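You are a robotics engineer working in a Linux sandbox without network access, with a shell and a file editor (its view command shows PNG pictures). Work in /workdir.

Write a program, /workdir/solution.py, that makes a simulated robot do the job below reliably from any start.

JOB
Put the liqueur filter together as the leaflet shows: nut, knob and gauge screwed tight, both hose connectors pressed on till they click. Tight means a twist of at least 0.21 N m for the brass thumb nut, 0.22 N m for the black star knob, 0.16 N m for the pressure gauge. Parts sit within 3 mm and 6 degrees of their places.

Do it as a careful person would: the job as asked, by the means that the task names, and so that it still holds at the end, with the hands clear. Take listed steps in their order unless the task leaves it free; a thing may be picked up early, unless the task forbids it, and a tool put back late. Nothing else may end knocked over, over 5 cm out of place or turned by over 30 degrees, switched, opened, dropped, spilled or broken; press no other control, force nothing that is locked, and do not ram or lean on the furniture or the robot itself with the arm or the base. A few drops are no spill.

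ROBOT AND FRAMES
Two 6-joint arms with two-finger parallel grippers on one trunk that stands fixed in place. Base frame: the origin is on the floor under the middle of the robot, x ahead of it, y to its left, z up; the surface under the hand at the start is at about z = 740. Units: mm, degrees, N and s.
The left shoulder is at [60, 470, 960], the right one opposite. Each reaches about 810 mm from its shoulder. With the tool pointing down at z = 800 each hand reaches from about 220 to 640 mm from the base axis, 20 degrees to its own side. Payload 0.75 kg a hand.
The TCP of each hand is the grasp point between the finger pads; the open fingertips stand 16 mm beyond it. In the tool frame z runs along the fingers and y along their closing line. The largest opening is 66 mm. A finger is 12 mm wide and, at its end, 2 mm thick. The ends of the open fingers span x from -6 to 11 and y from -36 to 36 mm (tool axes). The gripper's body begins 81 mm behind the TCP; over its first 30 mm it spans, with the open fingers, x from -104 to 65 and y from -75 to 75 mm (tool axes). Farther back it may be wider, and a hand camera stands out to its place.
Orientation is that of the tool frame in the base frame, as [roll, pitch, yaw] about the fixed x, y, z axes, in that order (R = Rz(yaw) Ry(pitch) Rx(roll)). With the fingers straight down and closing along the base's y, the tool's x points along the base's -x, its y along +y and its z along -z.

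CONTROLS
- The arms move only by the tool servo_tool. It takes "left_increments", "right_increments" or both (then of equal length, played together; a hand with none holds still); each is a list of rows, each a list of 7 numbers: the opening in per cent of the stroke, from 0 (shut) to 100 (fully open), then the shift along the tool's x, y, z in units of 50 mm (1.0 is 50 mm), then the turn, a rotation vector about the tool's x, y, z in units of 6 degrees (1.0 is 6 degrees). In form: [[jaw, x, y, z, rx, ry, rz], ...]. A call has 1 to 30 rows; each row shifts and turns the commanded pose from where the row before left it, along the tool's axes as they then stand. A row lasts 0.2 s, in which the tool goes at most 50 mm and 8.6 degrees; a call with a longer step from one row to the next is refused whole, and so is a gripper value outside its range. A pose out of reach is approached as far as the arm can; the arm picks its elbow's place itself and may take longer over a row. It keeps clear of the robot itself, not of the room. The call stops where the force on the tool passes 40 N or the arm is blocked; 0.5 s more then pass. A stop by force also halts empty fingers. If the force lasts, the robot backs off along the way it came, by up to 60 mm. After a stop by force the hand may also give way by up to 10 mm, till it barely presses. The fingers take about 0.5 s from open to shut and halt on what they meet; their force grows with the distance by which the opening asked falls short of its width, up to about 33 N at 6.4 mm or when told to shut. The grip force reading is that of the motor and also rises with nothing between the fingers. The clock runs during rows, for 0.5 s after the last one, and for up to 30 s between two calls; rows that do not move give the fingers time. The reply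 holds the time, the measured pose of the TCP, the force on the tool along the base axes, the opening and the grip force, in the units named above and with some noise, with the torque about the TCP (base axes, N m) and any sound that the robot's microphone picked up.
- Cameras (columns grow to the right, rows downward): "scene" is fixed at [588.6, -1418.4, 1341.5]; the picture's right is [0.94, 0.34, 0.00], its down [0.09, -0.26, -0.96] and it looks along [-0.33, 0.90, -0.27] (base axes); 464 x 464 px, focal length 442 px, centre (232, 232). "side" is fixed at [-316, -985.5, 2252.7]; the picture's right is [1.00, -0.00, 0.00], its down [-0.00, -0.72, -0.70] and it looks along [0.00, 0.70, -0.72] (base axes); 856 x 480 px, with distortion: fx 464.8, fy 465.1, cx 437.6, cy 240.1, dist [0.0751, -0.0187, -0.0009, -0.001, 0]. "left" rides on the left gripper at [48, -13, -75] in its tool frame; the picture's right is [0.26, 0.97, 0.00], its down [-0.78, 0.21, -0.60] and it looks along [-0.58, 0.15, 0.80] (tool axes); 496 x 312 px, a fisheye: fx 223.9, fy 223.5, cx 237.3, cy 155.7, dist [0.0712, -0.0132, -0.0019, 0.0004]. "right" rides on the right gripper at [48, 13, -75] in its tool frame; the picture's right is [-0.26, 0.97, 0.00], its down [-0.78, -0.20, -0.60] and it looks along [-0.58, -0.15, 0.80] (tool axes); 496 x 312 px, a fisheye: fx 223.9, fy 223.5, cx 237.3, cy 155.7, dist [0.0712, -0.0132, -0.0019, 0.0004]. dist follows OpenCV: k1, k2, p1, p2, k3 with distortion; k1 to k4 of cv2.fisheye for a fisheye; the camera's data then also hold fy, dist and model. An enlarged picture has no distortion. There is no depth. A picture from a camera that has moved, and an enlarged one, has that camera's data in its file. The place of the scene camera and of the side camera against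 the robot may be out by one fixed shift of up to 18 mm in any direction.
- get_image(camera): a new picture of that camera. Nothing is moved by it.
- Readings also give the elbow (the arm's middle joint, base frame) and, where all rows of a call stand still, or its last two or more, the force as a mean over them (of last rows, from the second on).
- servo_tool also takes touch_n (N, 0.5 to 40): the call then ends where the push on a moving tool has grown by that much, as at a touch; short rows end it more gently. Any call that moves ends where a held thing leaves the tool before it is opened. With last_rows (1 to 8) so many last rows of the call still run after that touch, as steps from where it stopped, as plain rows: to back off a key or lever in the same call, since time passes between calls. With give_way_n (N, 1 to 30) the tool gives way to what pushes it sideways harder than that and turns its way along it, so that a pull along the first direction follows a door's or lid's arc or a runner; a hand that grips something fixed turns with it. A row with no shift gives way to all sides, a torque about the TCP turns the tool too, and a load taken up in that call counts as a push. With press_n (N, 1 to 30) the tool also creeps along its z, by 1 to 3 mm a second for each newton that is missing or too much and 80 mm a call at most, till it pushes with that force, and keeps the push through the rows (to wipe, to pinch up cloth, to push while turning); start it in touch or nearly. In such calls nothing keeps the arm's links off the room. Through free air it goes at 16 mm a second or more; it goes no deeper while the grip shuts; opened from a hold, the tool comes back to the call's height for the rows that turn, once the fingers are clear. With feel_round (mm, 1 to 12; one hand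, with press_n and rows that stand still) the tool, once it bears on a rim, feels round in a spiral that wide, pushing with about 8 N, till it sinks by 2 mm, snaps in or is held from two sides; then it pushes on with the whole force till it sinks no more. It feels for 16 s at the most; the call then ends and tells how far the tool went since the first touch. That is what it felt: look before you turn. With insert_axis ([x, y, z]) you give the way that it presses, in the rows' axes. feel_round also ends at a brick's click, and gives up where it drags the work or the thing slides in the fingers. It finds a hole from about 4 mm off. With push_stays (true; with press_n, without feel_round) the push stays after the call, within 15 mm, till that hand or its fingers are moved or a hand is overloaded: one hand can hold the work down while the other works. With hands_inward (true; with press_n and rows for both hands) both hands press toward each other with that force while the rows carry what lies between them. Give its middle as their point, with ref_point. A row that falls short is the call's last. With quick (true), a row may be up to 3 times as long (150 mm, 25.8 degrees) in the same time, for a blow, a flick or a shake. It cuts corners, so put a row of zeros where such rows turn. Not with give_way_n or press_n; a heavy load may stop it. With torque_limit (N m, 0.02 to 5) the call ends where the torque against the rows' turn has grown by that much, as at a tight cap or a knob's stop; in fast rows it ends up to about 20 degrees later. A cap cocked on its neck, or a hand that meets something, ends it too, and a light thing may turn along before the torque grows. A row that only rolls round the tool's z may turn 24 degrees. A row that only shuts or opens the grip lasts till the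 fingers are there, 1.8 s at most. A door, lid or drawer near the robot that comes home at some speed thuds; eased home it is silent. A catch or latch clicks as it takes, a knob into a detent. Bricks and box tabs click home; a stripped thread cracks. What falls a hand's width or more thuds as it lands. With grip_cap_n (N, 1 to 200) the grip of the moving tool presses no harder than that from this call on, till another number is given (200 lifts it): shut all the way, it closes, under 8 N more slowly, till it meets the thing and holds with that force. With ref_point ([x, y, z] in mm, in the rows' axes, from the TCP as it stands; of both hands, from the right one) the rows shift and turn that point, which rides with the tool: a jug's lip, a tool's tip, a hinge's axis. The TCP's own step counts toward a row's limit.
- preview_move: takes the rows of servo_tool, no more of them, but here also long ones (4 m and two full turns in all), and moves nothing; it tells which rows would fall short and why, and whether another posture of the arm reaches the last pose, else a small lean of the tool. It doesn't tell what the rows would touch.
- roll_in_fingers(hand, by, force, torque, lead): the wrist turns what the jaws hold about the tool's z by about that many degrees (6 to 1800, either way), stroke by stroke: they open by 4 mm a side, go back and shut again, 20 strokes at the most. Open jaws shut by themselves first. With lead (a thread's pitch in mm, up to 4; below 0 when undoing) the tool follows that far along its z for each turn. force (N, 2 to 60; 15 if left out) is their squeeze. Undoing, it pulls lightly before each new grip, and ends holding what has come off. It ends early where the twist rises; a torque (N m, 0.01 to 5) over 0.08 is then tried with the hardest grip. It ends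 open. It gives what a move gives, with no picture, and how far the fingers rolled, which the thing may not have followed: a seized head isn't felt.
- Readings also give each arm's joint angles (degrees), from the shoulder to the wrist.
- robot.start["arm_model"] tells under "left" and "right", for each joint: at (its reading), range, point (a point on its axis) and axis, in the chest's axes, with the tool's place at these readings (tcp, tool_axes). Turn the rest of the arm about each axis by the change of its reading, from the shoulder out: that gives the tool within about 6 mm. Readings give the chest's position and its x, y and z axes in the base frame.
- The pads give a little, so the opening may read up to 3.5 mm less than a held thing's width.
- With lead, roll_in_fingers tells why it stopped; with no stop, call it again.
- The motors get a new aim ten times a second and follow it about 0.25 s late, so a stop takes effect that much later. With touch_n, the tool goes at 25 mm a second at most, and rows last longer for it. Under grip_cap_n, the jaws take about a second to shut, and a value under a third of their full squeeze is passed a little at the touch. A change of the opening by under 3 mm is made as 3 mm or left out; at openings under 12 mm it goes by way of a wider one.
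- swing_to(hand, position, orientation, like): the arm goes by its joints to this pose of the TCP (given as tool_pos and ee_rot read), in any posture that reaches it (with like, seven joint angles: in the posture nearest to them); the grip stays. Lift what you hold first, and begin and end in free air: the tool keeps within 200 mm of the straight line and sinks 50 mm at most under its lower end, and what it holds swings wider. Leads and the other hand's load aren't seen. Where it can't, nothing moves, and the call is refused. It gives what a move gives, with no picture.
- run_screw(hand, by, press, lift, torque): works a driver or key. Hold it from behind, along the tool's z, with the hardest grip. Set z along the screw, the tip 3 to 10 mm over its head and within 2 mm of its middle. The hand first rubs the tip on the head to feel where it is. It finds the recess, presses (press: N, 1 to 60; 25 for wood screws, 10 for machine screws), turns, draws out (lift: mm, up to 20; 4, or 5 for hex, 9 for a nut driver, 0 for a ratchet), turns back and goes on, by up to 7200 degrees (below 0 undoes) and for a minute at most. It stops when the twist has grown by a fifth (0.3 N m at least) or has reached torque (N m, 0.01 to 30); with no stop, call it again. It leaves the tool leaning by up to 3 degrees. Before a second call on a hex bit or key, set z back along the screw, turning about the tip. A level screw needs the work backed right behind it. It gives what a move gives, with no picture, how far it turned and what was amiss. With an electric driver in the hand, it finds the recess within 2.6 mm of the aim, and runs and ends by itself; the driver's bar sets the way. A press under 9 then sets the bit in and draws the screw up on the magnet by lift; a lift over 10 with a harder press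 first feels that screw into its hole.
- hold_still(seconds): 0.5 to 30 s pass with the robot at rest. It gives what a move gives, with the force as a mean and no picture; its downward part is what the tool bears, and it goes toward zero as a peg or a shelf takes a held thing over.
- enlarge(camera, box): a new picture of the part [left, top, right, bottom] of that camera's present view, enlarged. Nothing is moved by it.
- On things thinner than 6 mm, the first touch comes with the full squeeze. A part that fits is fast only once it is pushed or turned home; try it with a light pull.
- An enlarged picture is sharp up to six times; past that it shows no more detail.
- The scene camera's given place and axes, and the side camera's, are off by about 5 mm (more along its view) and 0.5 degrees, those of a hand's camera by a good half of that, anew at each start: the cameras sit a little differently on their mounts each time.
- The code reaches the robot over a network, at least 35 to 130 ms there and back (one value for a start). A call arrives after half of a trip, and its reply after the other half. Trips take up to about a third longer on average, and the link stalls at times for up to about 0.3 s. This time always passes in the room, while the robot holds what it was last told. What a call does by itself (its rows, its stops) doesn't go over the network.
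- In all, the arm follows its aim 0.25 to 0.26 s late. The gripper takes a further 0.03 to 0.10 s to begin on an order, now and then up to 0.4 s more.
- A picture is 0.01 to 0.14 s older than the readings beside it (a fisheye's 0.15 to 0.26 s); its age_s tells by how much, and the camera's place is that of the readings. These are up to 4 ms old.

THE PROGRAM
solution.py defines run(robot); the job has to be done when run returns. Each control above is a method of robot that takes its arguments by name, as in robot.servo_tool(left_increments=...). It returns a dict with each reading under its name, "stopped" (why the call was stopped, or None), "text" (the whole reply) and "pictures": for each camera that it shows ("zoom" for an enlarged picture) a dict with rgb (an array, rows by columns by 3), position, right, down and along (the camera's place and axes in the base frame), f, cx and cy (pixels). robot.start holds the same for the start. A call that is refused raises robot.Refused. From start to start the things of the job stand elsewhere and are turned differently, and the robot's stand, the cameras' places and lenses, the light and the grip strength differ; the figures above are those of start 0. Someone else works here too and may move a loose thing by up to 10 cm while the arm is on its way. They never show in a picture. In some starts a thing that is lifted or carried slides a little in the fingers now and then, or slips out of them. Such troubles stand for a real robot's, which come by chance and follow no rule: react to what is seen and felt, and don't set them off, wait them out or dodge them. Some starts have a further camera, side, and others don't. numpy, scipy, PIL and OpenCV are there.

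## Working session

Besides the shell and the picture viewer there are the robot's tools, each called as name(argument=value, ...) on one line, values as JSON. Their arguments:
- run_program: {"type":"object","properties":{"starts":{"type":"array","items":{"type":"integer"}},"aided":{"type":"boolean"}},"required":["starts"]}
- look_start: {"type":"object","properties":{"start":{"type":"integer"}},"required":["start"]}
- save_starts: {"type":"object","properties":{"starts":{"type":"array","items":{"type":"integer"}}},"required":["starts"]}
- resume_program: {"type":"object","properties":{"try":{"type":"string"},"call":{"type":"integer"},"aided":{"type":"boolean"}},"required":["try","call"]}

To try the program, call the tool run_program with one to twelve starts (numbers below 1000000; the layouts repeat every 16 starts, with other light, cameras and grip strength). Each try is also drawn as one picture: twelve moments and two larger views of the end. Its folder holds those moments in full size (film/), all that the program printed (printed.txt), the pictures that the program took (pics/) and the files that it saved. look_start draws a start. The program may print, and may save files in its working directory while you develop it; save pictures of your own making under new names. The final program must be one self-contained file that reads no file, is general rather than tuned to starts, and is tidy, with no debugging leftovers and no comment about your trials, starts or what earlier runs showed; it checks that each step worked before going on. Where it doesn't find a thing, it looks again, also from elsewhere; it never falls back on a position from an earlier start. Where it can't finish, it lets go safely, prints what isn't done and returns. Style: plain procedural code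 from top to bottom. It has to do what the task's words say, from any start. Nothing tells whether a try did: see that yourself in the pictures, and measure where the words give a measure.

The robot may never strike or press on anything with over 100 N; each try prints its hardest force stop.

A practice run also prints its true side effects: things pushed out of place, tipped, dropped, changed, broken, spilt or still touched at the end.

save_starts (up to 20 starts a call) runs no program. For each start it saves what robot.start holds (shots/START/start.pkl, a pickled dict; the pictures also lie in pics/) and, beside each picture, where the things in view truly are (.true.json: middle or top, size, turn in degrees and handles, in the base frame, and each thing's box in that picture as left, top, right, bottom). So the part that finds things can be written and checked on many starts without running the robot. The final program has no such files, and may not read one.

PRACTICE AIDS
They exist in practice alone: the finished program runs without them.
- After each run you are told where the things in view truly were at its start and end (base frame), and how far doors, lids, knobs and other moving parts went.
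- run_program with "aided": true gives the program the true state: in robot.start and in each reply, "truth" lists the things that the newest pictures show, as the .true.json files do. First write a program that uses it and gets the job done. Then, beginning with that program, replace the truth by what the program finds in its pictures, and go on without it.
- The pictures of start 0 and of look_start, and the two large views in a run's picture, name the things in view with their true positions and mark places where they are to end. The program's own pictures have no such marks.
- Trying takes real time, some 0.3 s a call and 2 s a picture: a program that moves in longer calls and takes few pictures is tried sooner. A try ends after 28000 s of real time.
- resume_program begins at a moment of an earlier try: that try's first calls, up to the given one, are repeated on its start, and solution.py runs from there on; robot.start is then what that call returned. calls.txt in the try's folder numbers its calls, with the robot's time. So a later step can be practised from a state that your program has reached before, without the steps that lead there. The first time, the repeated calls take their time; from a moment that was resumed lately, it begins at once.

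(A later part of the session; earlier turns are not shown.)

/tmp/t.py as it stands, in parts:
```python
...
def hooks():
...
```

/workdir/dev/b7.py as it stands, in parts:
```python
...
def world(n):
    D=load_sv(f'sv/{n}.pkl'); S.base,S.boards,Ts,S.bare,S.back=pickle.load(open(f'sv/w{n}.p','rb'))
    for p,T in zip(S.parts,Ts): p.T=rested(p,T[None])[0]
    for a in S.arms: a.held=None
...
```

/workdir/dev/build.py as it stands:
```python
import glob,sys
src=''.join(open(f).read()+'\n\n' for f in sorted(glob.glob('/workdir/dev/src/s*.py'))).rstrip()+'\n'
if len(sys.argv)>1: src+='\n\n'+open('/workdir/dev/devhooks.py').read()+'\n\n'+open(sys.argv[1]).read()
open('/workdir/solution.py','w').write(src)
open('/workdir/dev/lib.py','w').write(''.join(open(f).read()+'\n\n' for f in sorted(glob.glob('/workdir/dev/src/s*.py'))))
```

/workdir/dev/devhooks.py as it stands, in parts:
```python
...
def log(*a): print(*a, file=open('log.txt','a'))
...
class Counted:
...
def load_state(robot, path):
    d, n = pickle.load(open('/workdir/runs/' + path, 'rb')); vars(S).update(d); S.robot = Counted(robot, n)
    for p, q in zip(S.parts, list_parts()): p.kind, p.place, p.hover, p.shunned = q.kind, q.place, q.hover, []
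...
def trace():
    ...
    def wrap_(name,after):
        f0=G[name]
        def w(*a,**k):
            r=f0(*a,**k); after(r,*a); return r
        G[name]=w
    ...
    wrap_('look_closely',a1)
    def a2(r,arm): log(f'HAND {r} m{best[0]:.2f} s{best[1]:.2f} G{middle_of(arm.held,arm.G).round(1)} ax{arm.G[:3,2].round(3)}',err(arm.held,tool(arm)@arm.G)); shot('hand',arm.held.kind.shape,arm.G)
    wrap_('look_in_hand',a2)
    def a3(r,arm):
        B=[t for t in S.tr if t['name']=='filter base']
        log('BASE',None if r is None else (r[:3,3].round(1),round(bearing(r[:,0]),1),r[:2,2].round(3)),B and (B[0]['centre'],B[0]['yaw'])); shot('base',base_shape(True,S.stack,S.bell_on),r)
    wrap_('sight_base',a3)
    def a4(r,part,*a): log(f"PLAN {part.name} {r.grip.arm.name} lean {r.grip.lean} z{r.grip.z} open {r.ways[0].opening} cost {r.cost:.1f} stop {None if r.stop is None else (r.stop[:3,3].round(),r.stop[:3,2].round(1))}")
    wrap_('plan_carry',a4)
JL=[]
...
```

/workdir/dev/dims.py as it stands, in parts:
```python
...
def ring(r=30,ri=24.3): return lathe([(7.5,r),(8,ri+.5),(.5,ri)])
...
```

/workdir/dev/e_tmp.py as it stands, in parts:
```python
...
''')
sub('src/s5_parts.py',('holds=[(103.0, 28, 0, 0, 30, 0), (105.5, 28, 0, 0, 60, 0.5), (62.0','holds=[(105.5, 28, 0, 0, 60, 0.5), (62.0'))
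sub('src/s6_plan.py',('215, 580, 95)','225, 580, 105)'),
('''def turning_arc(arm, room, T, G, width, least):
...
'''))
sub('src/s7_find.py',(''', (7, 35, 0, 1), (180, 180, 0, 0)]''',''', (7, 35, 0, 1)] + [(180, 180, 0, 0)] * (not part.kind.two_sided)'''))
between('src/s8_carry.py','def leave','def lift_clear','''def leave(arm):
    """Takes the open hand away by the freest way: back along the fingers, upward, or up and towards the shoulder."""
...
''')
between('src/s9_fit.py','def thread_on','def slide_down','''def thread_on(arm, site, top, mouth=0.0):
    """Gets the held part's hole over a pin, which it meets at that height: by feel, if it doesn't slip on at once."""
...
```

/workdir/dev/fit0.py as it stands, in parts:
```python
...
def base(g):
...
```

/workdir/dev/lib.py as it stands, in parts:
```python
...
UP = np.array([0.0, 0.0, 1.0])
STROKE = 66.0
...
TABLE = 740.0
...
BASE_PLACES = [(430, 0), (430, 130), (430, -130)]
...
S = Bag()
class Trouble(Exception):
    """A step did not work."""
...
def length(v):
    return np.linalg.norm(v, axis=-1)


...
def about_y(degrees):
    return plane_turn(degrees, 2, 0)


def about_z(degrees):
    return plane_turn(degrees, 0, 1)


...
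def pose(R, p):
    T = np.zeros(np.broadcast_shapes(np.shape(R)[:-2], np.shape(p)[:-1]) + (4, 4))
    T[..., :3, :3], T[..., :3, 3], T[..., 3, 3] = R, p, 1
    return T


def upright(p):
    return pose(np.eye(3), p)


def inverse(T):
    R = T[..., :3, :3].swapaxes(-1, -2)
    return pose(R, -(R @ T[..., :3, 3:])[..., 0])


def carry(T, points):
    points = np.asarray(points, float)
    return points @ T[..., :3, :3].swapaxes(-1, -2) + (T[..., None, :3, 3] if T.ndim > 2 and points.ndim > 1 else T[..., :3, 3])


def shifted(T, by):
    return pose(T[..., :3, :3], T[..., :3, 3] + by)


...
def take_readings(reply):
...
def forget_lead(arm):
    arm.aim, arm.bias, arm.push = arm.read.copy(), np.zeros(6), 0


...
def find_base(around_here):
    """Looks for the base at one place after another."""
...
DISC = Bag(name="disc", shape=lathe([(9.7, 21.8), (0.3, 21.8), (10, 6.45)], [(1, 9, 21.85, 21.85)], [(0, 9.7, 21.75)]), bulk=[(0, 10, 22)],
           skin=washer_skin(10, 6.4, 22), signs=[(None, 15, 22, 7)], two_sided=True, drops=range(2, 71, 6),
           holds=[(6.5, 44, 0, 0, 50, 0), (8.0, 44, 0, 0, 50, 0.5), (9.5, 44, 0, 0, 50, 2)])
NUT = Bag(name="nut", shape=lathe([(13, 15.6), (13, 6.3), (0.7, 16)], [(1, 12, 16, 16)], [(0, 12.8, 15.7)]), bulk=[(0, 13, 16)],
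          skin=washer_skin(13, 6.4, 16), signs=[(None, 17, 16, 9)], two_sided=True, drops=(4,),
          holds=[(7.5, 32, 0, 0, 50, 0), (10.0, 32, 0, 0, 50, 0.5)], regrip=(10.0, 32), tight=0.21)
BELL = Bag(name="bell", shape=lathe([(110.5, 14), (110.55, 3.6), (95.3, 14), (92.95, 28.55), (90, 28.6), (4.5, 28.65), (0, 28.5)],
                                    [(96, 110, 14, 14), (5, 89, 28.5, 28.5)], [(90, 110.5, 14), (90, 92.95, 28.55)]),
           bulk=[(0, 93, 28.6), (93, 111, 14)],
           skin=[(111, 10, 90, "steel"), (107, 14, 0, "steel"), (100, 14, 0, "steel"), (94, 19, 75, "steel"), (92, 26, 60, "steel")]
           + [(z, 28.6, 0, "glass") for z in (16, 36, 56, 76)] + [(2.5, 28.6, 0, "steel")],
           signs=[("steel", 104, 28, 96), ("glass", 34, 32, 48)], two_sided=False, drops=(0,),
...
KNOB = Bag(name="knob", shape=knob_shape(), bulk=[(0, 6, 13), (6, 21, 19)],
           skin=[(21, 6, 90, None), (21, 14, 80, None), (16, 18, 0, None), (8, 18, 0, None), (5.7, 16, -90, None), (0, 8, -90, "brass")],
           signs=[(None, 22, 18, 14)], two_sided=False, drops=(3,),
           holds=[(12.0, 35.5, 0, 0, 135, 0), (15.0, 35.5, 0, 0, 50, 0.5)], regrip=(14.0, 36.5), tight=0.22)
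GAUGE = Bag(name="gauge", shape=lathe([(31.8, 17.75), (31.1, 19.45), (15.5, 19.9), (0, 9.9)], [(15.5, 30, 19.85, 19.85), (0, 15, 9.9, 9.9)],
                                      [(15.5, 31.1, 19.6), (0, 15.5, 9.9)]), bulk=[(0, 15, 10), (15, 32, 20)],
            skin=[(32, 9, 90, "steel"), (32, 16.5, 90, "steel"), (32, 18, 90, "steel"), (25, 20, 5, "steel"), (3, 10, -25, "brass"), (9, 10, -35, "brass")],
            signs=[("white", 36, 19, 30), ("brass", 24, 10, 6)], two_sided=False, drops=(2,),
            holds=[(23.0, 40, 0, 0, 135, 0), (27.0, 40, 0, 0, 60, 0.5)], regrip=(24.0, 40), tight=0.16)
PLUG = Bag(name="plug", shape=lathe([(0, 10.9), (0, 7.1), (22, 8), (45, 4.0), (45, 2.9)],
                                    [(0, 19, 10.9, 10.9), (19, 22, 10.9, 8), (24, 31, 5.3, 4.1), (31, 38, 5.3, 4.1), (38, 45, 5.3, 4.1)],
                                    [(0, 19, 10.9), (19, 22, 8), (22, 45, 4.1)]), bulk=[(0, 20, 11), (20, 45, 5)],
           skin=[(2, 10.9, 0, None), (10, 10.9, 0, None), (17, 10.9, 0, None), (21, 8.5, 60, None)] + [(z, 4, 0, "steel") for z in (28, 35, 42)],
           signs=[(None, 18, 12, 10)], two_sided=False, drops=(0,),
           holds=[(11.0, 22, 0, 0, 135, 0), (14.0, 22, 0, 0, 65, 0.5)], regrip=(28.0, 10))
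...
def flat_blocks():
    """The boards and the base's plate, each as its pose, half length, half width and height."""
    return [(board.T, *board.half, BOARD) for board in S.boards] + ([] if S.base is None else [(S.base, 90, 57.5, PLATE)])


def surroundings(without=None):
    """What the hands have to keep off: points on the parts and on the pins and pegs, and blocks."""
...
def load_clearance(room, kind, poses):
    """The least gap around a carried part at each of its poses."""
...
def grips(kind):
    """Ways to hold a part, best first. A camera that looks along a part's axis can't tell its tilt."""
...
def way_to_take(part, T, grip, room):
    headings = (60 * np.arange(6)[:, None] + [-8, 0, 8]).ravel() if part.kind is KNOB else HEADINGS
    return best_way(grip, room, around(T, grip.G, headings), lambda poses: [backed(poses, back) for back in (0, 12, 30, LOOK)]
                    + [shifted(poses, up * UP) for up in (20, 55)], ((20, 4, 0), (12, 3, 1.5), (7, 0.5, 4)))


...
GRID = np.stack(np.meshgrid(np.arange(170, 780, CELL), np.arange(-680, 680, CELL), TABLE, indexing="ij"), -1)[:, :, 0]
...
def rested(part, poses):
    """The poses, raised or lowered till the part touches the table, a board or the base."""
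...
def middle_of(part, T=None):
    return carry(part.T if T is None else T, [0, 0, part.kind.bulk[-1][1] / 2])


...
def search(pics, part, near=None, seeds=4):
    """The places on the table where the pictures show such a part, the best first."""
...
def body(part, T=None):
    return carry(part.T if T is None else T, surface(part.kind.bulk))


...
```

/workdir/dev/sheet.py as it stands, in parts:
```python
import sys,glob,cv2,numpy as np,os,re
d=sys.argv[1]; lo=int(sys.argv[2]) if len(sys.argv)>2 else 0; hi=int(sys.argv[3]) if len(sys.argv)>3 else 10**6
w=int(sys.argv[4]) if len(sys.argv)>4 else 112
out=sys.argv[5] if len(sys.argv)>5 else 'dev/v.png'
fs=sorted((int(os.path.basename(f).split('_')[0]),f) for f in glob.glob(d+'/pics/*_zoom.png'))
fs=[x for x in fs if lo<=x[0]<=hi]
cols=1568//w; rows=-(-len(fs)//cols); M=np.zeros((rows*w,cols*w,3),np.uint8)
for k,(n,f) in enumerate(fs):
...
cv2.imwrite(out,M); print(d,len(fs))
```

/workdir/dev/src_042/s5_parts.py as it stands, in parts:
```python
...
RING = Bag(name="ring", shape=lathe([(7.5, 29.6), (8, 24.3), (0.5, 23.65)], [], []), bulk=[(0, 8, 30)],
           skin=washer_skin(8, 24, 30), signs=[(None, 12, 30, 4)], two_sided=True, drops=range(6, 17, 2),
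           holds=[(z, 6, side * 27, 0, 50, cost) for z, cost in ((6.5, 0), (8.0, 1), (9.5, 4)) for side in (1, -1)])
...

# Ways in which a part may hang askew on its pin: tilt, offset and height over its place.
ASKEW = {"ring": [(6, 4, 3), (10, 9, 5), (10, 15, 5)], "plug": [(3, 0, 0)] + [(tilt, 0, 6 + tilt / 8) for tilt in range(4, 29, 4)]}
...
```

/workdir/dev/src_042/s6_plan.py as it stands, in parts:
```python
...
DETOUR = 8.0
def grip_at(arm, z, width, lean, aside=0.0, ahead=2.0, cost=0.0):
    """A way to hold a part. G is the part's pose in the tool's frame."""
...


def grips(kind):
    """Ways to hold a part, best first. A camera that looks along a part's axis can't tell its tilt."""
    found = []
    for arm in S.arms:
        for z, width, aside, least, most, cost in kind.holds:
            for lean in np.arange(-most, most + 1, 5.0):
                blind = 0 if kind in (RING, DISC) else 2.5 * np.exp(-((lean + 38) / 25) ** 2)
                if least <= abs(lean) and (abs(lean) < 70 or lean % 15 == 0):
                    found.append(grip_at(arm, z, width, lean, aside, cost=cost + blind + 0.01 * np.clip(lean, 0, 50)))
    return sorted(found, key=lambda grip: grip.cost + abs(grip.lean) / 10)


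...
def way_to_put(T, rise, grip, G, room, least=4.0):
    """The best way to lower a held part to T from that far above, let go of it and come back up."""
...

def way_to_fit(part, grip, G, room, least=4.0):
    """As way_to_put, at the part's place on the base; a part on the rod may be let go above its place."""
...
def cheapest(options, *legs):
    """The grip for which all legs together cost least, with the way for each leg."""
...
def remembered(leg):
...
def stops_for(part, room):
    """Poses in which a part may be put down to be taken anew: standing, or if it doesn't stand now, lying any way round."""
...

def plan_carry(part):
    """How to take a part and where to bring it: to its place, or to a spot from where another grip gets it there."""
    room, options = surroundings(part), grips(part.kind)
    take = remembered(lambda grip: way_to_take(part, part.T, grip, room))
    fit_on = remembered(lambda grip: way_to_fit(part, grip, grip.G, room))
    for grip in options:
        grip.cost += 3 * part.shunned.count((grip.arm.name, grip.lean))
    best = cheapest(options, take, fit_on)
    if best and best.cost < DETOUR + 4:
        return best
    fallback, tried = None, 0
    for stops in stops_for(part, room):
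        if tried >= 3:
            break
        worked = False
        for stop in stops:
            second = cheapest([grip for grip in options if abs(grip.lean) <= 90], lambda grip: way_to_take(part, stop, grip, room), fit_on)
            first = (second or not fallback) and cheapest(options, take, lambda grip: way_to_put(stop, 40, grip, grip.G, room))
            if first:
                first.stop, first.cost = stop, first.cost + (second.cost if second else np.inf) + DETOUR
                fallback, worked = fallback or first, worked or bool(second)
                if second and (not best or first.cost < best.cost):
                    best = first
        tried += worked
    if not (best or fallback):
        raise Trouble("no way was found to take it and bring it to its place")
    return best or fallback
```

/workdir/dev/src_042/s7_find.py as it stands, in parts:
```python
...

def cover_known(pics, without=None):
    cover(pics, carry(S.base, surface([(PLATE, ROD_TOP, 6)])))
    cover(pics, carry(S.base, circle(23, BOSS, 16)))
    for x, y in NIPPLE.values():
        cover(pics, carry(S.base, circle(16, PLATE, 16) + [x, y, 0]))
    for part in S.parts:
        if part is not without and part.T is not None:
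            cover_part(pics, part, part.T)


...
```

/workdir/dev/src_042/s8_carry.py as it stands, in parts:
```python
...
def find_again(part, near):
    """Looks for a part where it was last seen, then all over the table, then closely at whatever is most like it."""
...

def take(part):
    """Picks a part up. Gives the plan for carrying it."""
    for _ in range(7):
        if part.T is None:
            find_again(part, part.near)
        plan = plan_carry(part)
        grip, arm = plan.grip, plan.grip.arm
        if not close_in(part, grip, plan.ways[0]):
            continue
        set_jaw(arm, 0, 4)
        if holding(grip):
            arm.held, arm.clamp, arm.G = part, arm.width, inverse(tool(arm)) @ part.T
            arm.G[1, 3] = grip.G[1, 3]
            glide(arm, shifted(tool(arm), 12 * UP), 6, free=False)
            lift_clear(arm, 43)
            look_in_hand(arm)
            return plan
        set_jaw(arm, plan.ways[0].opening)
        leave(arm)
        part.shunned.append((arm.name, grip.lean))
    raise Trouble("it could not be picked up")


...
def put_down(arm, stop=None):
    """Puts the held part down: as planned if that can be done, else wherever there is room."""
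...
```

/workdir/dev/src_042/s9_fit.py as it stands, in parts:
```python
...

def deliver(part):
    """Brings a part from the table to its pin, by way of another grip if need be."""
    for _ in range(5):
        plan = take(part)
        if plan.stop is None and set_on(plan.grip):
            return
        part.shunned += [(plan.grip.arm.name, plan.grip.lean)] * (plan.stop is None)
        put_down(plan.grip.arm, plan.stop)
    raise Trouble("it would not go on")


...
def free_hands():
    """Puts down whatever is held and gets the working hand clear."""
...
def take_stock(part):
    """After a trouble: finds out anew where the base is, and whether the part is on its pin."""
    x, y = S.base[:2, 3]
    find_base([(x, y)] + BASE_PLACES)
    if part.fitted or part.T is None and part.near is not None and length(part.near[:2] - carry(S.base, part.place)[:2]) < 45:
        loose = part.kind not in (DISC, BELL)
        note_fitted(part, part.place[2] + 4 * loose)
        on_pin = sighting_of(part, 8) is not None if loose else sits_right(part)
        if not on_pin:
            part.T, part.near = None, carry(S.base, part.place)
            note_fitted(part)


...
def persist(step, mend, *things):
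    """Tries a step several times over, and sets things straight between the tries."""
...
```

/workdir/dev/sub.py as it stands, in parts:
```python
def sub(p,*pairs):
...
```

```bash
cd /workdir/dev && cat off.py | head -30; cat > m1.py <<'E'
from b7 import *
rng=np.random.default_rng(int(sys.argv[1])); names=[f[3:5] for f in sorted(glob.glob('sv/*.pkl'))]
t0=time.time(); res=[]
while time.time()-t0<330:
    n=rng.choice(names); world(n); k=rng.choice([0,0,1,3,6,8,9,10,11,12,13]); p=S.parts[k]
    for q in S.parts[:k]: q.T=S.base@upright(q.place); q.fitted=True
    a,b=middle_of(p),carry(S.base,p.place); s=rng.uniform(0,1.1); c=a+(b-a)*s+rng.normal(0,45,3)
    tilt=0 if p.kind.two_sided else rng.choice([0,90,180] if p.kind in(KNOB,GAUGE) else [90])
    T=rested(p,(pose(about_z(rng.uniform(0,360))@about_y(tilt),c)@upright(-p.kind.bulk[-1][1]/2*UP))[None])[0]
    room=surroundings(p); m=middle_of(p,T)
    if m[0]<230 or m[0]>np.interp(m[1],GRID[0,:,1],S.back)-25: continue
    # supported under its middle, and not inside anything
    floor=TABLE+max([0]+[top for B,hx,hy,top in flat_blocks() if (abs(carry(inverse(B),m))[:2]<[hx,hy]).all()])
    if body(p,T)[:,2].min()>floor+1: continue
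    if load_clearance(Bag(points=room.points,blocks=[]),p.kind,shifted(T,0.5*UP)[None])[0]<-0.5: continue
    p.T=T; opts=grips(p.kind)
    ok=any(way_to_take(p,T,g,room) for g in opts); ok2=ok
    if not ok:
        for q in S.parts[k+1:]:
            if q.kind is not BELL: q.T=None
            else: q.T=shifted(q.T,[0,-2000,0])
        room=surroundings(p); ok2=any(way_to_take(p,T,g,room) for g in opts)
        print(n,p.kind.name,tilt,m.round(),'on base',carry(inverse(S.base),m).round(),'free without neighbours:',ok2,flush=True)
    res.append((n,k,T,p.kind.name,ok,ok2))
pickle.dump(res,open(f'm1_{sys.argv[1]}.p','wb'))
for kind in 'ring disc nut bell knob gauge plug'.split():
    r=[x for x in res if x[3]==kind]; print(kind,len(r),'no way',sum(not x[4] for x in r),'still none',sum(not x[5] for x in r))
E
export OMP_NUM_THREADS=1 OPENBLAS_NUM_THREADS=1; python3 m1.py 1 > m1_1.txt 2>&1 & OMP_NUM_THREADS=1 OPENBLAS_NUM_THREADS=1 python3 m1.py 2 > m1_2.txt 2>&1; wait; tail -n 7 m1_1.txt m1_2.txt; grep -h False m1_?.txt | sort -k2,2 | head -70
```

```text
import pickle,sys,numpy as np,cv2
import lib
from lib import *
np.set_printoptions(suppress=True,precision=2,linewidth=200)
def restore(arms):
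    S.arms=[Bag(**a) for a in arms]; S.stack=0.; S.bell_on=False
def unslim(d):
    p=Bag(**d); p.tone=None; p.arm=[a for a in S.arms if a.name==d['arm']][0]
    p.soft=16*np.sqrt(cv2.GaussianBlur(p.rgb.astype(np.float32),(0,0),0.8)+6); p.covered=finger_mask(p); return p
def big(p,s=2,gain=1): return cv2.resize(np.clip(p.rgb*float(gain),0,255).astype(np.uint8),None,fx=s,fy=s,interpolation=cv2.INTER_CUBIC)
def dots(im,uv,s=2,col=(0,255,0),r=1.):
    for u in np.atleast_2d(uv):
        if abs(u).max()<5000: cv2.circle(im,(int((u[0]*s-.5)*16),int((u[1]*s-.5)*16)),int(r*16),col,-1,cv2.LINE_AA,4)
def show(ims,cols=3,f='/workdir/dev/v.png'):
    H=max(i.shape[0] for i in ims); W=max(i.shape[1] for i in ims); M=np.zeros((H*((len(ims)+cols-1)//cols),W*min(cols,len(ims)),3),np.uint8)
    for k,i in enumerate(ims): M[H*(k//cols):H*(k//cols)+i.shape[0],W*(k%cols):W*(k%cols)+i.shape[1]]=i
    cv2.imwrite(f,M[...,::-1])
def load_state(path):
    d,n=pickle.load(open('/workdir/runs/'+path,'rb')); vars(S).update(d)
def kept(f):
    d=pickle.load(open(f,'rb')); p=Bag(**d); p.tone=None; a=[a for a in S.arms if a.name==d['arm']][0] if hasattr(S,'arms') else Bag(name=d['arm'],side=1 if d['arm']=='left' else -1,tint=np.ones(3))
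    p.arm=Bag(**dict(vars(a),fix=d['fix'],mount=d['mount']))
    lib.touch_up(p) if hasattr(lib,'touch_up') else None
    if not hasattr(p,'soft'): p.soft=16*np.sqrt(cv2.GaussianBlur(p.rgb.astype(np.float32),(0,0),0.8)+6); p.covered=finger_mask(p)
    return p
def load_sv(path):
    D=pickle.load(open(path,'rb')); S.arms=[Bag(**a) for a in D['arms']]; S.stack=0.; S.bell_on=False; S.base=D['base']; S.boards=[]; S.parts=list_parts()
    for a in S.arms:
        if not hasattr(a,'seat'): a.seat=np.zeros(3)
    return D
==> m1_1.txt <==
ring 686 no way 0 still none 0
disc 1278 no way 2 still none 1
nut 462 no way 5 still none 4
bell 168 no way 1 still none 1
knob 415 no way 12 still none 8
gauge 475 no way 6 still none 4
plug 900 no way 43 still none 42

==> m1_2.txt <==
ring 649 no way 0 still none 0
disc 1306 no way 1 still none 1
nut 422 no way 4 still none 4
bell 147 no way 2 still none 2
knob 450 no way 17 still none 8
gauge 476 no way 11 still none 9
plug 936 no way 43 still none 42
30 bell 90 [615. -37. 769.] on base [-201.   21.   29.] free without neighbours: False
30 bell 90 [645. -14. 769.] on base [-225.   -7.   29.] free without neighbours: False
30 bell 90 [652. -87. 769.] on base [-249.   62.   29.] free without neighbours: False
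26 disc 0 [522.  57. 769.] on base [-52.  23.  29.] free without neighbours: False
30 disc 0 [540.  19. 745.] on base [-116.  -16.    5.] free without neighbours: False
16 gauge 180 [557.  83. 756.] on base [111. -12.  16.] free without neighbours: False
16 gauge 180 [567. 145. 756.] on base [109.  50.  16.] free without neighbours: False
16 gauge 180 [576. 113. 756.] on base [124.  20.  16.] free without neighbours: False
16 gauge 180 [578.  79. 756.] on base [132. -13.  16.] free without neighbours: False
16 gauge 180 [591.  28. 756.] on base [154. -61.  16.] free without neighbours: False
16 gauge 90 [498. 104. 784.] on base [49. -3. 44.] free without neighbours: False
19 gauge 180 [578.  -2. 756.] on base [113.  36.  16.] free without neighbours: False
19 gauge 180 [595. -57. 756.] on base [119. -22.  16.] free without neighbours: False
19 gauge 180 [602. -84. 756.] on base [120. -50.  16.] free without neighbours: False
19 gauge 90 [ 665. -252.  760.] on base [ 149. -227.   20.] free without neighbours: False
26 gauge 0 [637.  22. 756.] on base [-169.   54.   16.] free without neighbours: False
26 gauge 90 [632. -85. 760.] on base [-166.  161.   20.] free without neighbours: False
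31 gauge 90 [244. -64. 760.] on base [110.  38.  20.] free without neighbours: False
17 knob 90 [ 430. -197.  783.] on base [-25. -47.  43.] free without neighbours: False
18 knob 180 [384. 135. 774.] on base [-50. -10.  34.] free without neighbours: False
18 knob 90 [494.  52. 759.] on base [56. 79. 19.] free without neighbours: False
19 knob 90 [428. -40. 783.] on base [-41.  28.  43.] free without neighbours: False
19 knob 90 [525. -52. 783.] on base [52. -3. 43.] free without neighbours: False
19 knob 90 [581. -55. 759.] on base [106. -17.  19.] free without neighbours: False
20 knob 0 [502. -23. 774.] on base [-16.  50.  34.] free without neighbours: False
20 knob 90 [518. -55. 759.] on base [12. 71. 19.] free without neighbours: False
21 knob 180 [ 451. -118.  774.] on base [-51.  15.  34.] free without neighbours: False
25 knob 180 [ 564. -384.  750.] on base [450. 168.  10.] free without neighbours: False
25 knob 180 [574.  91. 750.] on base [-24. 152.  10.] free without neighbours: False
25 knob 90 [463.  97. 783.] on base [-25.  41.  43.] free without neighbours: False
25 knob 90 [479.  89. 783.] on base [-18.  57.  43.] free without neighbours: False
26 knob 90 [408.   4. 759.] on base [60. 79. 19.] free without neighbours: False
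26 knob 90 [426.  64. 783.] on base [44. 19. 43.] free without neighbours: False
31 knob 90 [404. -67. 783.] on base [-49.  32.  43.] free without neighbours: False
19 nut 0 [508. -21. 770.] on base [41. 31. 30.] free without neighbours: False
19 nut 0 [511. -31. 770.] on base [41. 20. 30.] free without neighbours: False
19 nut 0 [590. -80. 746.] on base [110. -44.   6.] free without neighbours: False
20 nut 0 [498. -21. 770.] on base [-18.  46.  30.] free without neighbours: False
20 nut 0 [534.  -5. 746.] on base [-40.  79.   6.] free without neighbours: False
26 nut 0 [516.  64. 770.] on base [-46.  16.  30.] free without neighbours: False
28 nut 0 [467. -41. 770.] on base [-41. -25.  30.] free without neighbours: False
30 nut 0 [470.  17. 770.] on base [-48.   2.  30.] free without neighbours: False
16 plug 90 [503.  96. 775.] on base [ 56. -10.  35.] free without neighbours: False
16 plug 90 [526.  84. 775.] on base [ 80. -18.  35.] free without neighbours: False
16 plug 90 [529.  69. 775.] on base [ 86. -32.  35.] free without neighbours: False
16 plug 90 [529.  72. 775.] on base [ 85. -29.  35.] free without neighbours: False
16 plug 90 [557.  74. 751.] on base [113. -21.  11.] free without neighbours: False
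16 plug 90 [559.  62. 751.] on base [116. -33.  11.] free without neighbours: False
16 plug 90 [560. 116. 751.] on base [108.  20.  11.] free without neighbours: False
16 plug 90 [571. -25. 751.] on base [ 143. -117.   11.] free without neighbours: False
16 plug 90 [582.  14. 751.] on base [147. -76.  11.] free without neighbours: False
16 plug 90 [591.  28. 751.] on base [154. -61.  11.] free without neighbours: False
16 plug 90 [624. -49. 751.] on base [ 200. -131.   11.] free without neighbours: False
16 plug 90 [650. -75. 751.] on base [ 230. -152.   11.] free without neighbours: False
17 plug 90 [ 416. -212.  775.] on base [-45. -52.  35.] free without neighbours: False
17 plug 90 [ 455. -170.  775.] on base [ 10. -38.  35.] free without neighbours: False
17 plug 90 [ 457. -113.  775.] on base [43.  8. 35.] free without neighbours: False
17 plug 90 [ 487. -106.  775.] on base [73. -3. 35.] free without neighbours: False
18 plug 90 [337.  76. 751.] on base [ -3. -69.  11.] free without neighbours: False
18 plug 90 [390.  38. 775.] on base [ 45. -26.  35.] free without neighbours: False
18 plug 90 [399. -22. 751.] on base [106. -30.  11.] free without neighbours: False
18 plug 90 [426.  55. 775.] on base [37. 13. 35.] free without neighbours: False
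18 plug 90 [468.  70. 775.] on base [31. 57. 35.] free without neighbours: False
18 plug 90 [474.  83. 751.] on base [21. 66. 11.] free without neighbours: False
19 plug 90 [ 577. -111.  751.] on base [ 90. -71.  11.] free without neighbours: False
19 plug 90 [449. -24. 775.] on base [-18.  39.  35.] free without neighbours: False
19 plug 90 [449. -94. 775.] on base [-31. -29.  35.] free without neighbours: False
19 plug 90 [519. -69. 775.] on base [ 42. -19.  35.] free without neighbours: False
19 plug 90 [539. -45. 775.] on base [66.  1. 35.] free without neighbours: False
19 plug 90 [543. -62. 775.] on base [ 67. -17.  35.] free without neighbours: False
```

```bash
cd /workdir/dev && cat > m2.py <<'E'
from b7 import *
import collections
res=[x for x in pickle.load(open(f'm1_{sys.argv[1]}.p','rb')) if not x[4]]
H={k.name:list(k.holds) for k in (PLUG,GAUGE,KNOB,NUT,DISC,BELL)}
extra={'plug':[(33.0,10,0,0,135,6),(5.0,22,0,50,135,6),(17.0,22,0,50,135,6)],'gauge':[(6.0,20,0,50,180,6),(18.0,40,0,135,180,6)],'knob':[(8.0,35.5,0,50,180,6),(17.0,35.5,0,0,135,6)],'nut':[(10.0,32,0,50,75,6)],'disc':[(8.0,44,0,50,70,6)],'bell':[(105.5,28,0,60,120,6),(20,57,0,55,135,6)]}
C=collections.Counter()
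for n,k,T,name,_,_ in res:
    world(n); p=S.parts[k]
    for q in S.parts[:k]: q.T=S.base@upright(q.place); q.fitted=True
    p.T=T; room=surroundings(p); C[name]+=1; some=False
    for h in extra[name]:
        p.kind.holds=[h]; ok=any(way_to_take(p,T,g,room) for g in grips(p.kind)); C[name,h[0]]+=ok; some|=ok
    C[name,'any']+=some
    p.kind.holds=H[name]
print(C)
E
export OMP_NUM_THREADS=1 OPENBLAS_NUM_THREADS=1; (python3 m2.py 1 & python3 m2.py 2; wait)
```

```text
Counter({'plug': 43, ('plug', 'any'): 32, ('plug', 33.0): 29, 'knob': 17, ('knob', 'any'): 11, 'gauge': 11, ('gauge', 6.0): 11, ('gauge', 'any'): 11, ('knob', 8.0): 9, ('plug', 5.0): 7, ('plug', 17.0): 7, ('gauge', 18.0): 6, 'nut': 4, ('knob', 17.0): 2, 'bell': 2, ('bell', 20): 1, ('bell', 'any'): 1, 'disc': 1, ('nut', 10.0): 0, ('nut', 'any'): 0, ('bell', 105.5): 0, ('disc', 8.0): 0, ('disc', 'any'): 0})
Counter({'plug': 43, ('plug', 'any'): 31, ('plug', 33.0): 27, 'knob': 12, ('plug', 5.0): 11, 'gauge': 6, 'nut': 5, ('gauge', 6.0): 5, ('gauge', 'any'): 5, ('gauge', 18.0): 4, ('knob', 8.0): 3, ('knob', 'any'): 3, ('plug', 17.0): 3, 'disc': 2, 'bell': 1, ('bell', 20): 1, ('bell', 'any'): 1, ('knob', 17.0): 0, ('nut', 10.0): 0, ('nut', 'any'): 0, ('bell', 105.5): 0, ('disc', 8.0): 0, ('disc', 'any'): 0})
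```

```bash
cd /workdir/dev && python3 - <<'E'
import sys
sys.path.insert(0,'/workdir/dev')
from sub import sub
sub('src/s5_parts.py',("""# Ways in which a part may hang askew""","""# Holds that serve only to get a part out of a tight corner.
SPARE_HOLDS = {"plug": [(33.0, 10, 0, 0, 135, 8)], "gauge": [(6.0, 20, 0, 50, 165, 8)], "knob": [(9.0, 35.5, 0, 50, 165, 8)]}

# Ways in which a part may hang askew"""))
s=open('src/s6_plan.py').read()
a=s.index('def plan_carry(part):')
s=s[:a]+'''def plan_aside(part):
    """How to take a part, by any hold, and bring it to an open spot."""
    room, options = surroundings(part), grips(part, part.kind.holds + SPARE_HOLDS.get(part.kind.name, []))
    take = remembered(lambda grip: way_to_take(part, part.T, grip, room))
    for stop in sum(stops_for(part, room), []):
        plan = cheapest(options, take, lambda grip: way_to_put(stop, 40, grip, grip.G, room))
        if plan:
            plan.stop = stop
            return plan
    return None


def plan_carry(part):
    """How to take a part and where to bring it: to its place, or to a spot from where another grip gets it there."""
    room, options = surroundings(part), grips(part, part.kind.holds)
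    take = remembered(lambda grip: way_to_take(part, part.T, grip, room))
    fit_on = remembered(lambda grip: way_to_fit(part, grip, grip.G, room))
    best, tried = cheapest(options, take, fit_on), 0
    if best and best.cost < DETOUR + 4:
        return best
    for stops in stops_for(part, room):
        if tried >= 3 or not any(take(grip) for grip in options):
            break
        worked = False
        for stop in stops:
            second = cheapest([grip for grip in options if abs(grip.lean) <= 90], lambda grip: way_to_take(part, stop, grip, room), fit_on)
            first = second and cheapest(options, take, lambda grip: way_to_put(stop, 40, grip, grip.G, room))
            if first:
                first.stop, first.cost, worked = stop, first.cost + second.cost + DETOUR, True
                if not best or first.cost < best.cost:
                    best = first
        tried += worked
    return best or plan_aside(part)
'''
open('src/s6_plan.py','w').write(s)
sub('src/s6_plan.py',('''def grips(kind):''','''def grips(part, holds):'''),
("""        for z, width, aside, least, most, cost in kind.holds:
            for lean in np.arange(-most, most + 1, 5.0):
                blind = 0 if kind in (RING, DISC) else""","""        for z, width, aside, least, most, cost in holds:
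            for lean in np.arange(-most, most + 1, 5.0):
                blind = 0 if part.kind in (RING, DISC) else"""),
("""                if least <= abs(lean) and (abs(lean) < 70 or lean % 15 == 0):
                    found.append(grip_at(arm, z, width, lean, aside, cost=cost + blind + 0.01""",
"""                failed = 3 * part.shunned.count((arm.name, lean))
                if least <= abs(lean) and (abs(lean) < 70 or lean % 15 == 0):
                    found.append(grip_at(arm, z, width, lean, aside, cost=cost + blind + failed + 0.01"""))
sub('src/s7_find.py',('''def cover_known(pics, without=None):
''','''def cover_known(pics, without=None):
    """Blots out the base's pins and the known parts, except a loose ring, which may lie round another part."""
'''),("if part is not without and part.T is not None:\n            cover_part","if part is not without and part.T is not None and (part.fitted or part.kind is not RING):\n            cover_part"))
sub('src/s8_carry.py',('''def take(part):
    """Picks a part up. Gives the plan for carrying it."""''','''def take(part, planner):
    """Picks a part up. Gives the plan for carrying it, or None where the planner finds no way."""'''),
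("""        plan = plan_carry(part)
""","""        plan = planner(part)
        if plan is None:
            return None
"""))
sub('src/s9_fit.py',('''def deliver(part):
    """Brings a part from the table to its pin, by way of another grip if need be."""
    for _ in range(5):
        plan = take(part)
''','''def make_room(part):
    """Sets aside the nearest loose neighbour of a part that can't be got at. Failing that, the part is to be looked for anew."""
    centre = middle_of(part)
    loose = [known for known in S.parts if known is not part and known.T is not None and not known.fitted]
    for neighbour in sorted(loose, key=lambda known: length(middle_of(known) - centre)):
        plan = length((middle_of(neighbour) - centre)[:2]) < 120 and take(neighbour, plan_aside)
        if plan:
            return put_down(plan.grip.arm, plan.stop)
    part.T, part.near = None, centre
    raise Trouble("no way was found to take it")


def deliver(part):
    """Brings a part from the table to its pin, by way of another grip if need be."""
    for _ in range(5):
        plan = take(part, plan_carry)
        if plan is None:
            make_room(part)
            continue
'''),
('''    """After a trouble: finds out anew where the base is, and whether the part is on its pin."""
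    x, y = S.base[:2, 3]
    find_base([(x, y)] + BASE_PLACES)
''','''    """After a trouble: finds out anew where the base and any lost neighbour are, and whether the part is on its pin."""
    x, y = S.base[:2, 3]
    find_base([(x, y)] + BASE_PLACES)
    for lost in S.parts:
        if lost is not part and lost.T is None and lost.near is not None:
            find_again(lost, lost.near)
'''))
sub('devhooks.py',("""    def a4(r,part,*a): log(f"PLAN""","""    def a4(r,part,*a): log('PLAN none',part.name) if r is None else log(f"PLAN"""),("    wrap_('plan_carry',a4)","    wrap_('plan_carry',a4); wrap_('plan_aside',a4)"))
E
grep -n "grips(\|[^_]take(" src/*.py | grep -v "^src/s6"; cd /workdir; python3 dev/build.py; cd dev; cat > m3.py <<'E'
from b7 import *
import collections
res=[x for x in pickle.load(open(f'm1_{sys.argv[1]}.p','rb')) if not x[4]]
C=collections.Counter(); worst=0
for n,k,T,name,_,_ in res:
    world(n); p=S.parts[k]
    for q in S.parts[:k]: q.T=S.base@upright(q.place); q.fitted=True
    p.T=T; t=time.time(); b=plan_carry(p); worst=max(worst,time.time()-t); C[name]+=1; C[name,'ok']+=bool(b)
print(C,worst)
E
export OMP_NUM_THREADS=1 OPENBLAS_NUM_THREADS=1; (python3 m3.py 1 & python3 m3.py 2; wait)
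cat > t_r44.py <<'E'
def run(robot):
    load_state(robot,'043_start2001/state_0.pkl'); hooks(); take_readings(robot.start); S.robot.n=108
    for a in S.arms: forget_lead(a); a.jaw=STROKE
    S.busy=S.arms[1]; ring=S.parts[0]; ring.T,ring.near=None,np.array([438.,-239,931])
    persist(fit_in,take_stock,ring)
    for k in (13,12,11):
        part=S.parts[k]; holds=part.kind.holds; part.kind.holds=[]
        try:
            plan=take(part,plan_aside)
            if plan: put_down(plan.grip.arm,plan.stop)
        except Trouble: free_hands()
        part.kind.holds=holds
    persist(stand_clear,lambda:None); log('END',S.reply['t'])
E
cd /workdir; dev/mk.sh dev/t_r44.py
```

```text
src/s8_carry.py:147:def take(part, planner):
src/s9_fit.py:77:        plan = length((middle_of(neighbour) - centre)[:2]) < 120 and take(neighbour, plan_aside)
src/s9_fit.py:87:        plan = take(part, plan_carry)
Counter({'plug': 43, ('plug', 'ok'): 27, 'knob': 12, 'gauge': 6, 'nut': 5, ('gauge', 'ok'): 5, ('knob', 'ok'): 2, 'disc': 2, 'bell': 1, ('nut', 'ok'): 0, ('bell', 'ok'): 0, ('disc', 'ok'): 0}) 1.7339458465576172
Counter({'plug': 43, ('plug', 'ok'): 29, 'knob': 17, 'gauge': 11, ('gauge', 'ok'): 11, ('knob', 'ok'): 6, 'nut': 4, 'bell': 2, 'disc': 1, ('nut', 'ok'): 0, ('bell', 'ok'): 0, ('disc', 'ok'): 0}) 1.6197137832641602
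```

resume_program(try="043_start2001", call=108)

```text
start 2001: the program ran to its end; ended at 375 s after 107 calls; force stops 0; side effects: none; picture: runs/044_start2001/film.png
truly, at the start (base frame, mm): filter base middle [426.0, -144.0, 819.0], turned 33.0 degrees; red seal ring middle [396.0, 115.0, 753.0], turned -90.0 degrees; blue spacer disc middle [519.0, 185.0, 754.0], turned 167.0 degrees; brown filter pad middle [478.0, 35.0, 754.0], turned -90.0 degrees; blue spacer disc middle [547.0, 10.0, 754.0], turned -62.0 degrees; yellow filter pad middle [538.0, 118.0, 754.0], turned -2.0 degrees; blue spacer disc middle [478.0, 115.0, 754.0], turned -90.0 degrees; white filter pad middle [539.0, 280.0, 745.0], turned -28.0 degrees; blue spacer disc middle [379.0, 0.0, 754.0], turned -57.0 degrees; clear filter bell middle [529.0, -371.0, 804.0], turned -44.0 degrees; brass thumb nut middle [342.0, -356.0, 752.0], turned -83.0 degrees; black star knob middle [430.0, -508.0, 750.0], turned 62.0 degrees; pressure gauge middle [413.0, -265.0, 760.0], turned -179.0 degrees; red hose connector middle [424.0, -388.0, 760.0], turned -38.0 degrees; blue hose connector middle [474.0, -234.0, 751.0], turned -66.0 degrees; disc board middle [478.0, 115.0, 744.0], turned -90.0 degrees
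truly, at the end (base frame, mm): filter base middle [426.0, -144.0, 819.0], turned 33.0 degrees; red seal ring middle [427.0, -144.0, 770.0], turned 13.0 degrees; blue spacer disc middle [519.0, 185.0, 754.0], turned 167.0 degrees; brown filter pad middle [478.0, 35.0, 754.0], turned -90.0 degrees; blue spacer disc middle [547.0, 10.0, 754.0], turned -62.0 degrees; yellow filter pad middle [538.0, 118.0, 754.0], turned -2.0 degrees; blue spacer disc middle [478.0, 115.0, 754.0], turned -90.0 degrees; white filter pad middle [539.0, 280.0, 745.0], turned -28.0 degrees; blue spacer disc middle [379.0, 0.0, 754.0], turned -57.0 degrees; clear filter bell middle [529.0, -371.0, 804.0], turned -44.0 degrees; brass thumb nut middle [342.0, -356.0, 752.0], turned -83.0 degrees; black star knob middle [430.0, -508.0, 750.0], turned 62.0 degrees; pressure gauge middle [305.0, 8.0, 760.0], turned 86.0 degrees; red hose connector middle [318.0, 87.0, 763.0], turned -8.0 degrees; blue hose connector middle [316.0, -68.0, 763.0], turned -132.0 degrees; fittings board middle [478.0, -375.0, 749.0], turned -90.0 degrees
```

```bash
cd /workdir && grep -vE "^  [0-9]+ " runs/044_start2001/log.txt | cut -c1-170; grep -E "F\[" runs/044_start2001/log.txt | python3 -c "
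import sys,re
for l in sys.stdin:
    f=[float(x) for x in re.search(r'F\[(.*?)\]',l).group(1).split()]
    if max(map(abs,f))>9 or 'heard' in l or 'row' in l: print(l.rstrip()[:170])
"; python3 dev/sheet.py runs/044_start2001 0 99999 196
```

```text
FOUND red seal ring [ 418. -258.  744.] [-0. -0.  1.]
PLAN none red seal ring
PLAN none red seal ring
PLAN pressure gauge right lean 65.0 z23.0 open 47 cost 16.8 stop (array([398.,  76., 749.]), array([0., 0., 1.]))
LOOK pressure gauge m0.39 s0.65 moved[10.   0.2 -0.8] 
PLAN pressure gauge right lean -90.0 z23.0 open 60 cost 2.5 stop (array([286.,   4., 760.]), array([1., 0., 0.]))
LOOK pressure gauge m0.43 s0.85 moved[0.1 0.9 0.7] 
LOOK pressure gauge m0.34 s0.79 moved[ 0.1 -0.1 -0.4] 
HAND True m0.33 s0.80 G[-4.6 -0.2 13.2] ax[ 1.   -0.01 -0.01] 
PLAN red seal ring right lean -40.0 z8.0 open 26 cost 9.4 stop None
LOOK red seal ring m0.55 s0.73 moved[-0.3  0.2  0.9] 
LOOK red seal ring m0.57 s0.86 moved[-0.   0.1 -0.4] 
HAND True m0.45 s0.90 G[ 0.1 26.4 13.3] ax[ 0.64 -0.02 -0.76] 
BASE (array([ 425.1, -142.1,  740.3]), np.float64(33.2), array([-0.,  0.])) []
HAND True m0.46 s0.95 G[ 0.1 26.3 13.3] ax[ 0.64 -0.02 -0.77] 
PUT True 31.6 drop 8
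STATE on0 call 155
BASE (array([ 424.9, -143.1,  739.6]), np.float64(33.3), array([-0.,  0.])) []
PIN red seal ring m0.64 s0.72 (array([0.5, 0.9, 1.9]), np.float64(1.4)) 
BASE (array([ 424.9, -143.1,  739.6]), np.float64(33.3), array([0., 0.])) []
PIN red seal ring m0.64 s0.72 (array([0.5, 0.8, 1.9]), np.float64(1.4)) 
DONE 0 red seal ring 262
STATE 1 call 163
PLAN blue hose connector right lean 55.0 z33.0 open 22 cost 21.7 stop (array([314., -68., 740.]), array([0., 0., 1.]))
LOOK blue hose connector m0.62 s0.73 moved[-1.7 -0.9 -2.1] 
LOOK blue hose connector m0.66 s0.79 moved[-0.1 -0.1  0.5] 
HAND True m0.39 s0.89 G[10.  -0.3 17.3] ax[-0.82  0.   -0.57] 
PLAN red hose connector right lean 55.0 z33.0 open 17 cost 23.0 stop (array([314.,  88., 740.]), array([0., 0., 1.]))
LOOK red hose connector m0.59 s0.83 moved[-0.5 -0.7 -1.1] 
LOOK red hose connector m0.62 s0.89 moved[-0.3 -0.1  0.4] 
HAND True m0.34 s0.85 G[11.4 -0.4 18.8] ax[-0.82  0.01 -0.57] 
PLAN pressure gauge left lean -90.0 z6.0 open 40 cost 8.3 stop (array([286.,   4., 760.]), array([1., 0., 0.]))
LOOK pressure gauge m0.42 s0.75 moved[ 2.1 -3.1 -0.3] 
LOOK pressure gauge m0.33 s0.71 moved[-0.   0.2 -0.3] 
HAND True m0.15 s0.62 G[15.3 -0.2 11. ] ax[1.   0.02 0.02] 
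END 375.3
runs/044_start2001 24
```

View /workdir/dev/v.png

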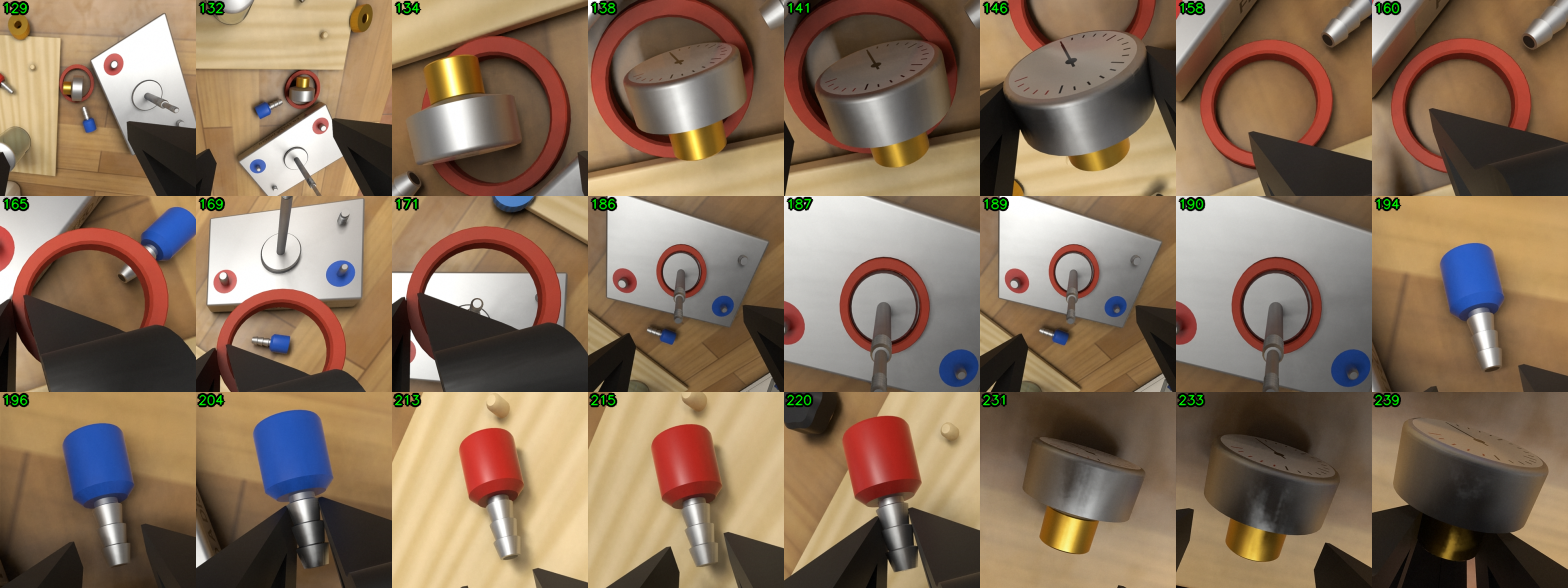

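```bash
cd /workdir && python3 dev/build.py && python3 -m py_compile solution.py && cp -r dev/src dev/src_045 && cp solution.py dev/solution_045.py
mkdir -p /tmp/old && cp dev/solution_042.py /tmp/old/lib.py && cp dev/off.py dev/b7.py /tmp/old/ && ln -sfn /workdir/dev/sv /tmp/old/sv
export OMP_NUM_THREADS=1 OPENBLAS_NUM_THREADS=1
(cd /tmp/old && python3 b7.py 17 19 20 23 30 > /tmp/old.txt 2>&1) & (cd dev && python3 b7.py 17 19 20 23 30 > /tmp/new.txt 2>&1); wait
diff <(sed 's/ [0-9]*$//' /tmp/old.txt) <(sed 's/ [0-9]*$//' /tmp/new.txt) && echo same plans; cat /tmp/new.txt; grep -n "print(\|open(\|truth\|import " solution.py
```

```text
same plans
17  ri:R-40(9) nu:R20(2)[T R0 336] be:R5(1) kn:R5(0)[T R0 336] ga:R-90~>L45(5)[T R-8 39] pl:R45(7)[P R10] pl:R65(16)[P R-10] 35
19  ri:L-40(9) nu:R5(1)[T R0 336] be:R15(1) kn:R10(1)[T R8 147] ga:R15>L30(3)[T L45 42] pl:R55(7)[P R10] pl:R45(7)[P R20] 18
20  ri:L-40(8) nu:R10(2)[T R8 174] be:R105~>L45(5) kn:R15(1)[T R8 135] ga:R10(0)[T R16 111] pl:R55(8)[P L10] pl:R50(9)[P R10] 24
23  ri:L-40(8) nu:R20(3)[T L0 339] be:R15(1) kn:R5(0)[T L0 339] ga:R50(7)[T L16 111] pl:R60(11)[P R10] pl:R65(8)[P L10] 13
30  ri:L-40(9) nu:R15(2)[T L0 336] be:R-120~>R40(5) kn:R15(1)[T L0 336] ga:R10(0)[T L16 111] pl:R60(8)[P L20] pl:R60(12)[P L10] 29
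2:from types import SimpleNamespace as Bag
4:import cv2
5:import numpy as np
6:from scipy.spatial.transform import Rotation
2251:        print("Not done: %s (%s)." % (", ".join(part.name for part in to_do), trouble))
2255:        print("The hands are not clear (%s)." % trouble)
```

```bash
cd /workdir && cmp solution.py dev/solution_045.py && python3 -m py_compile solution.py && wc -l solution.py && grep -n "open(\|truth\|pickle\|np.save\|imwrite" solution.py | head
```

```text
2255 solution.py
```

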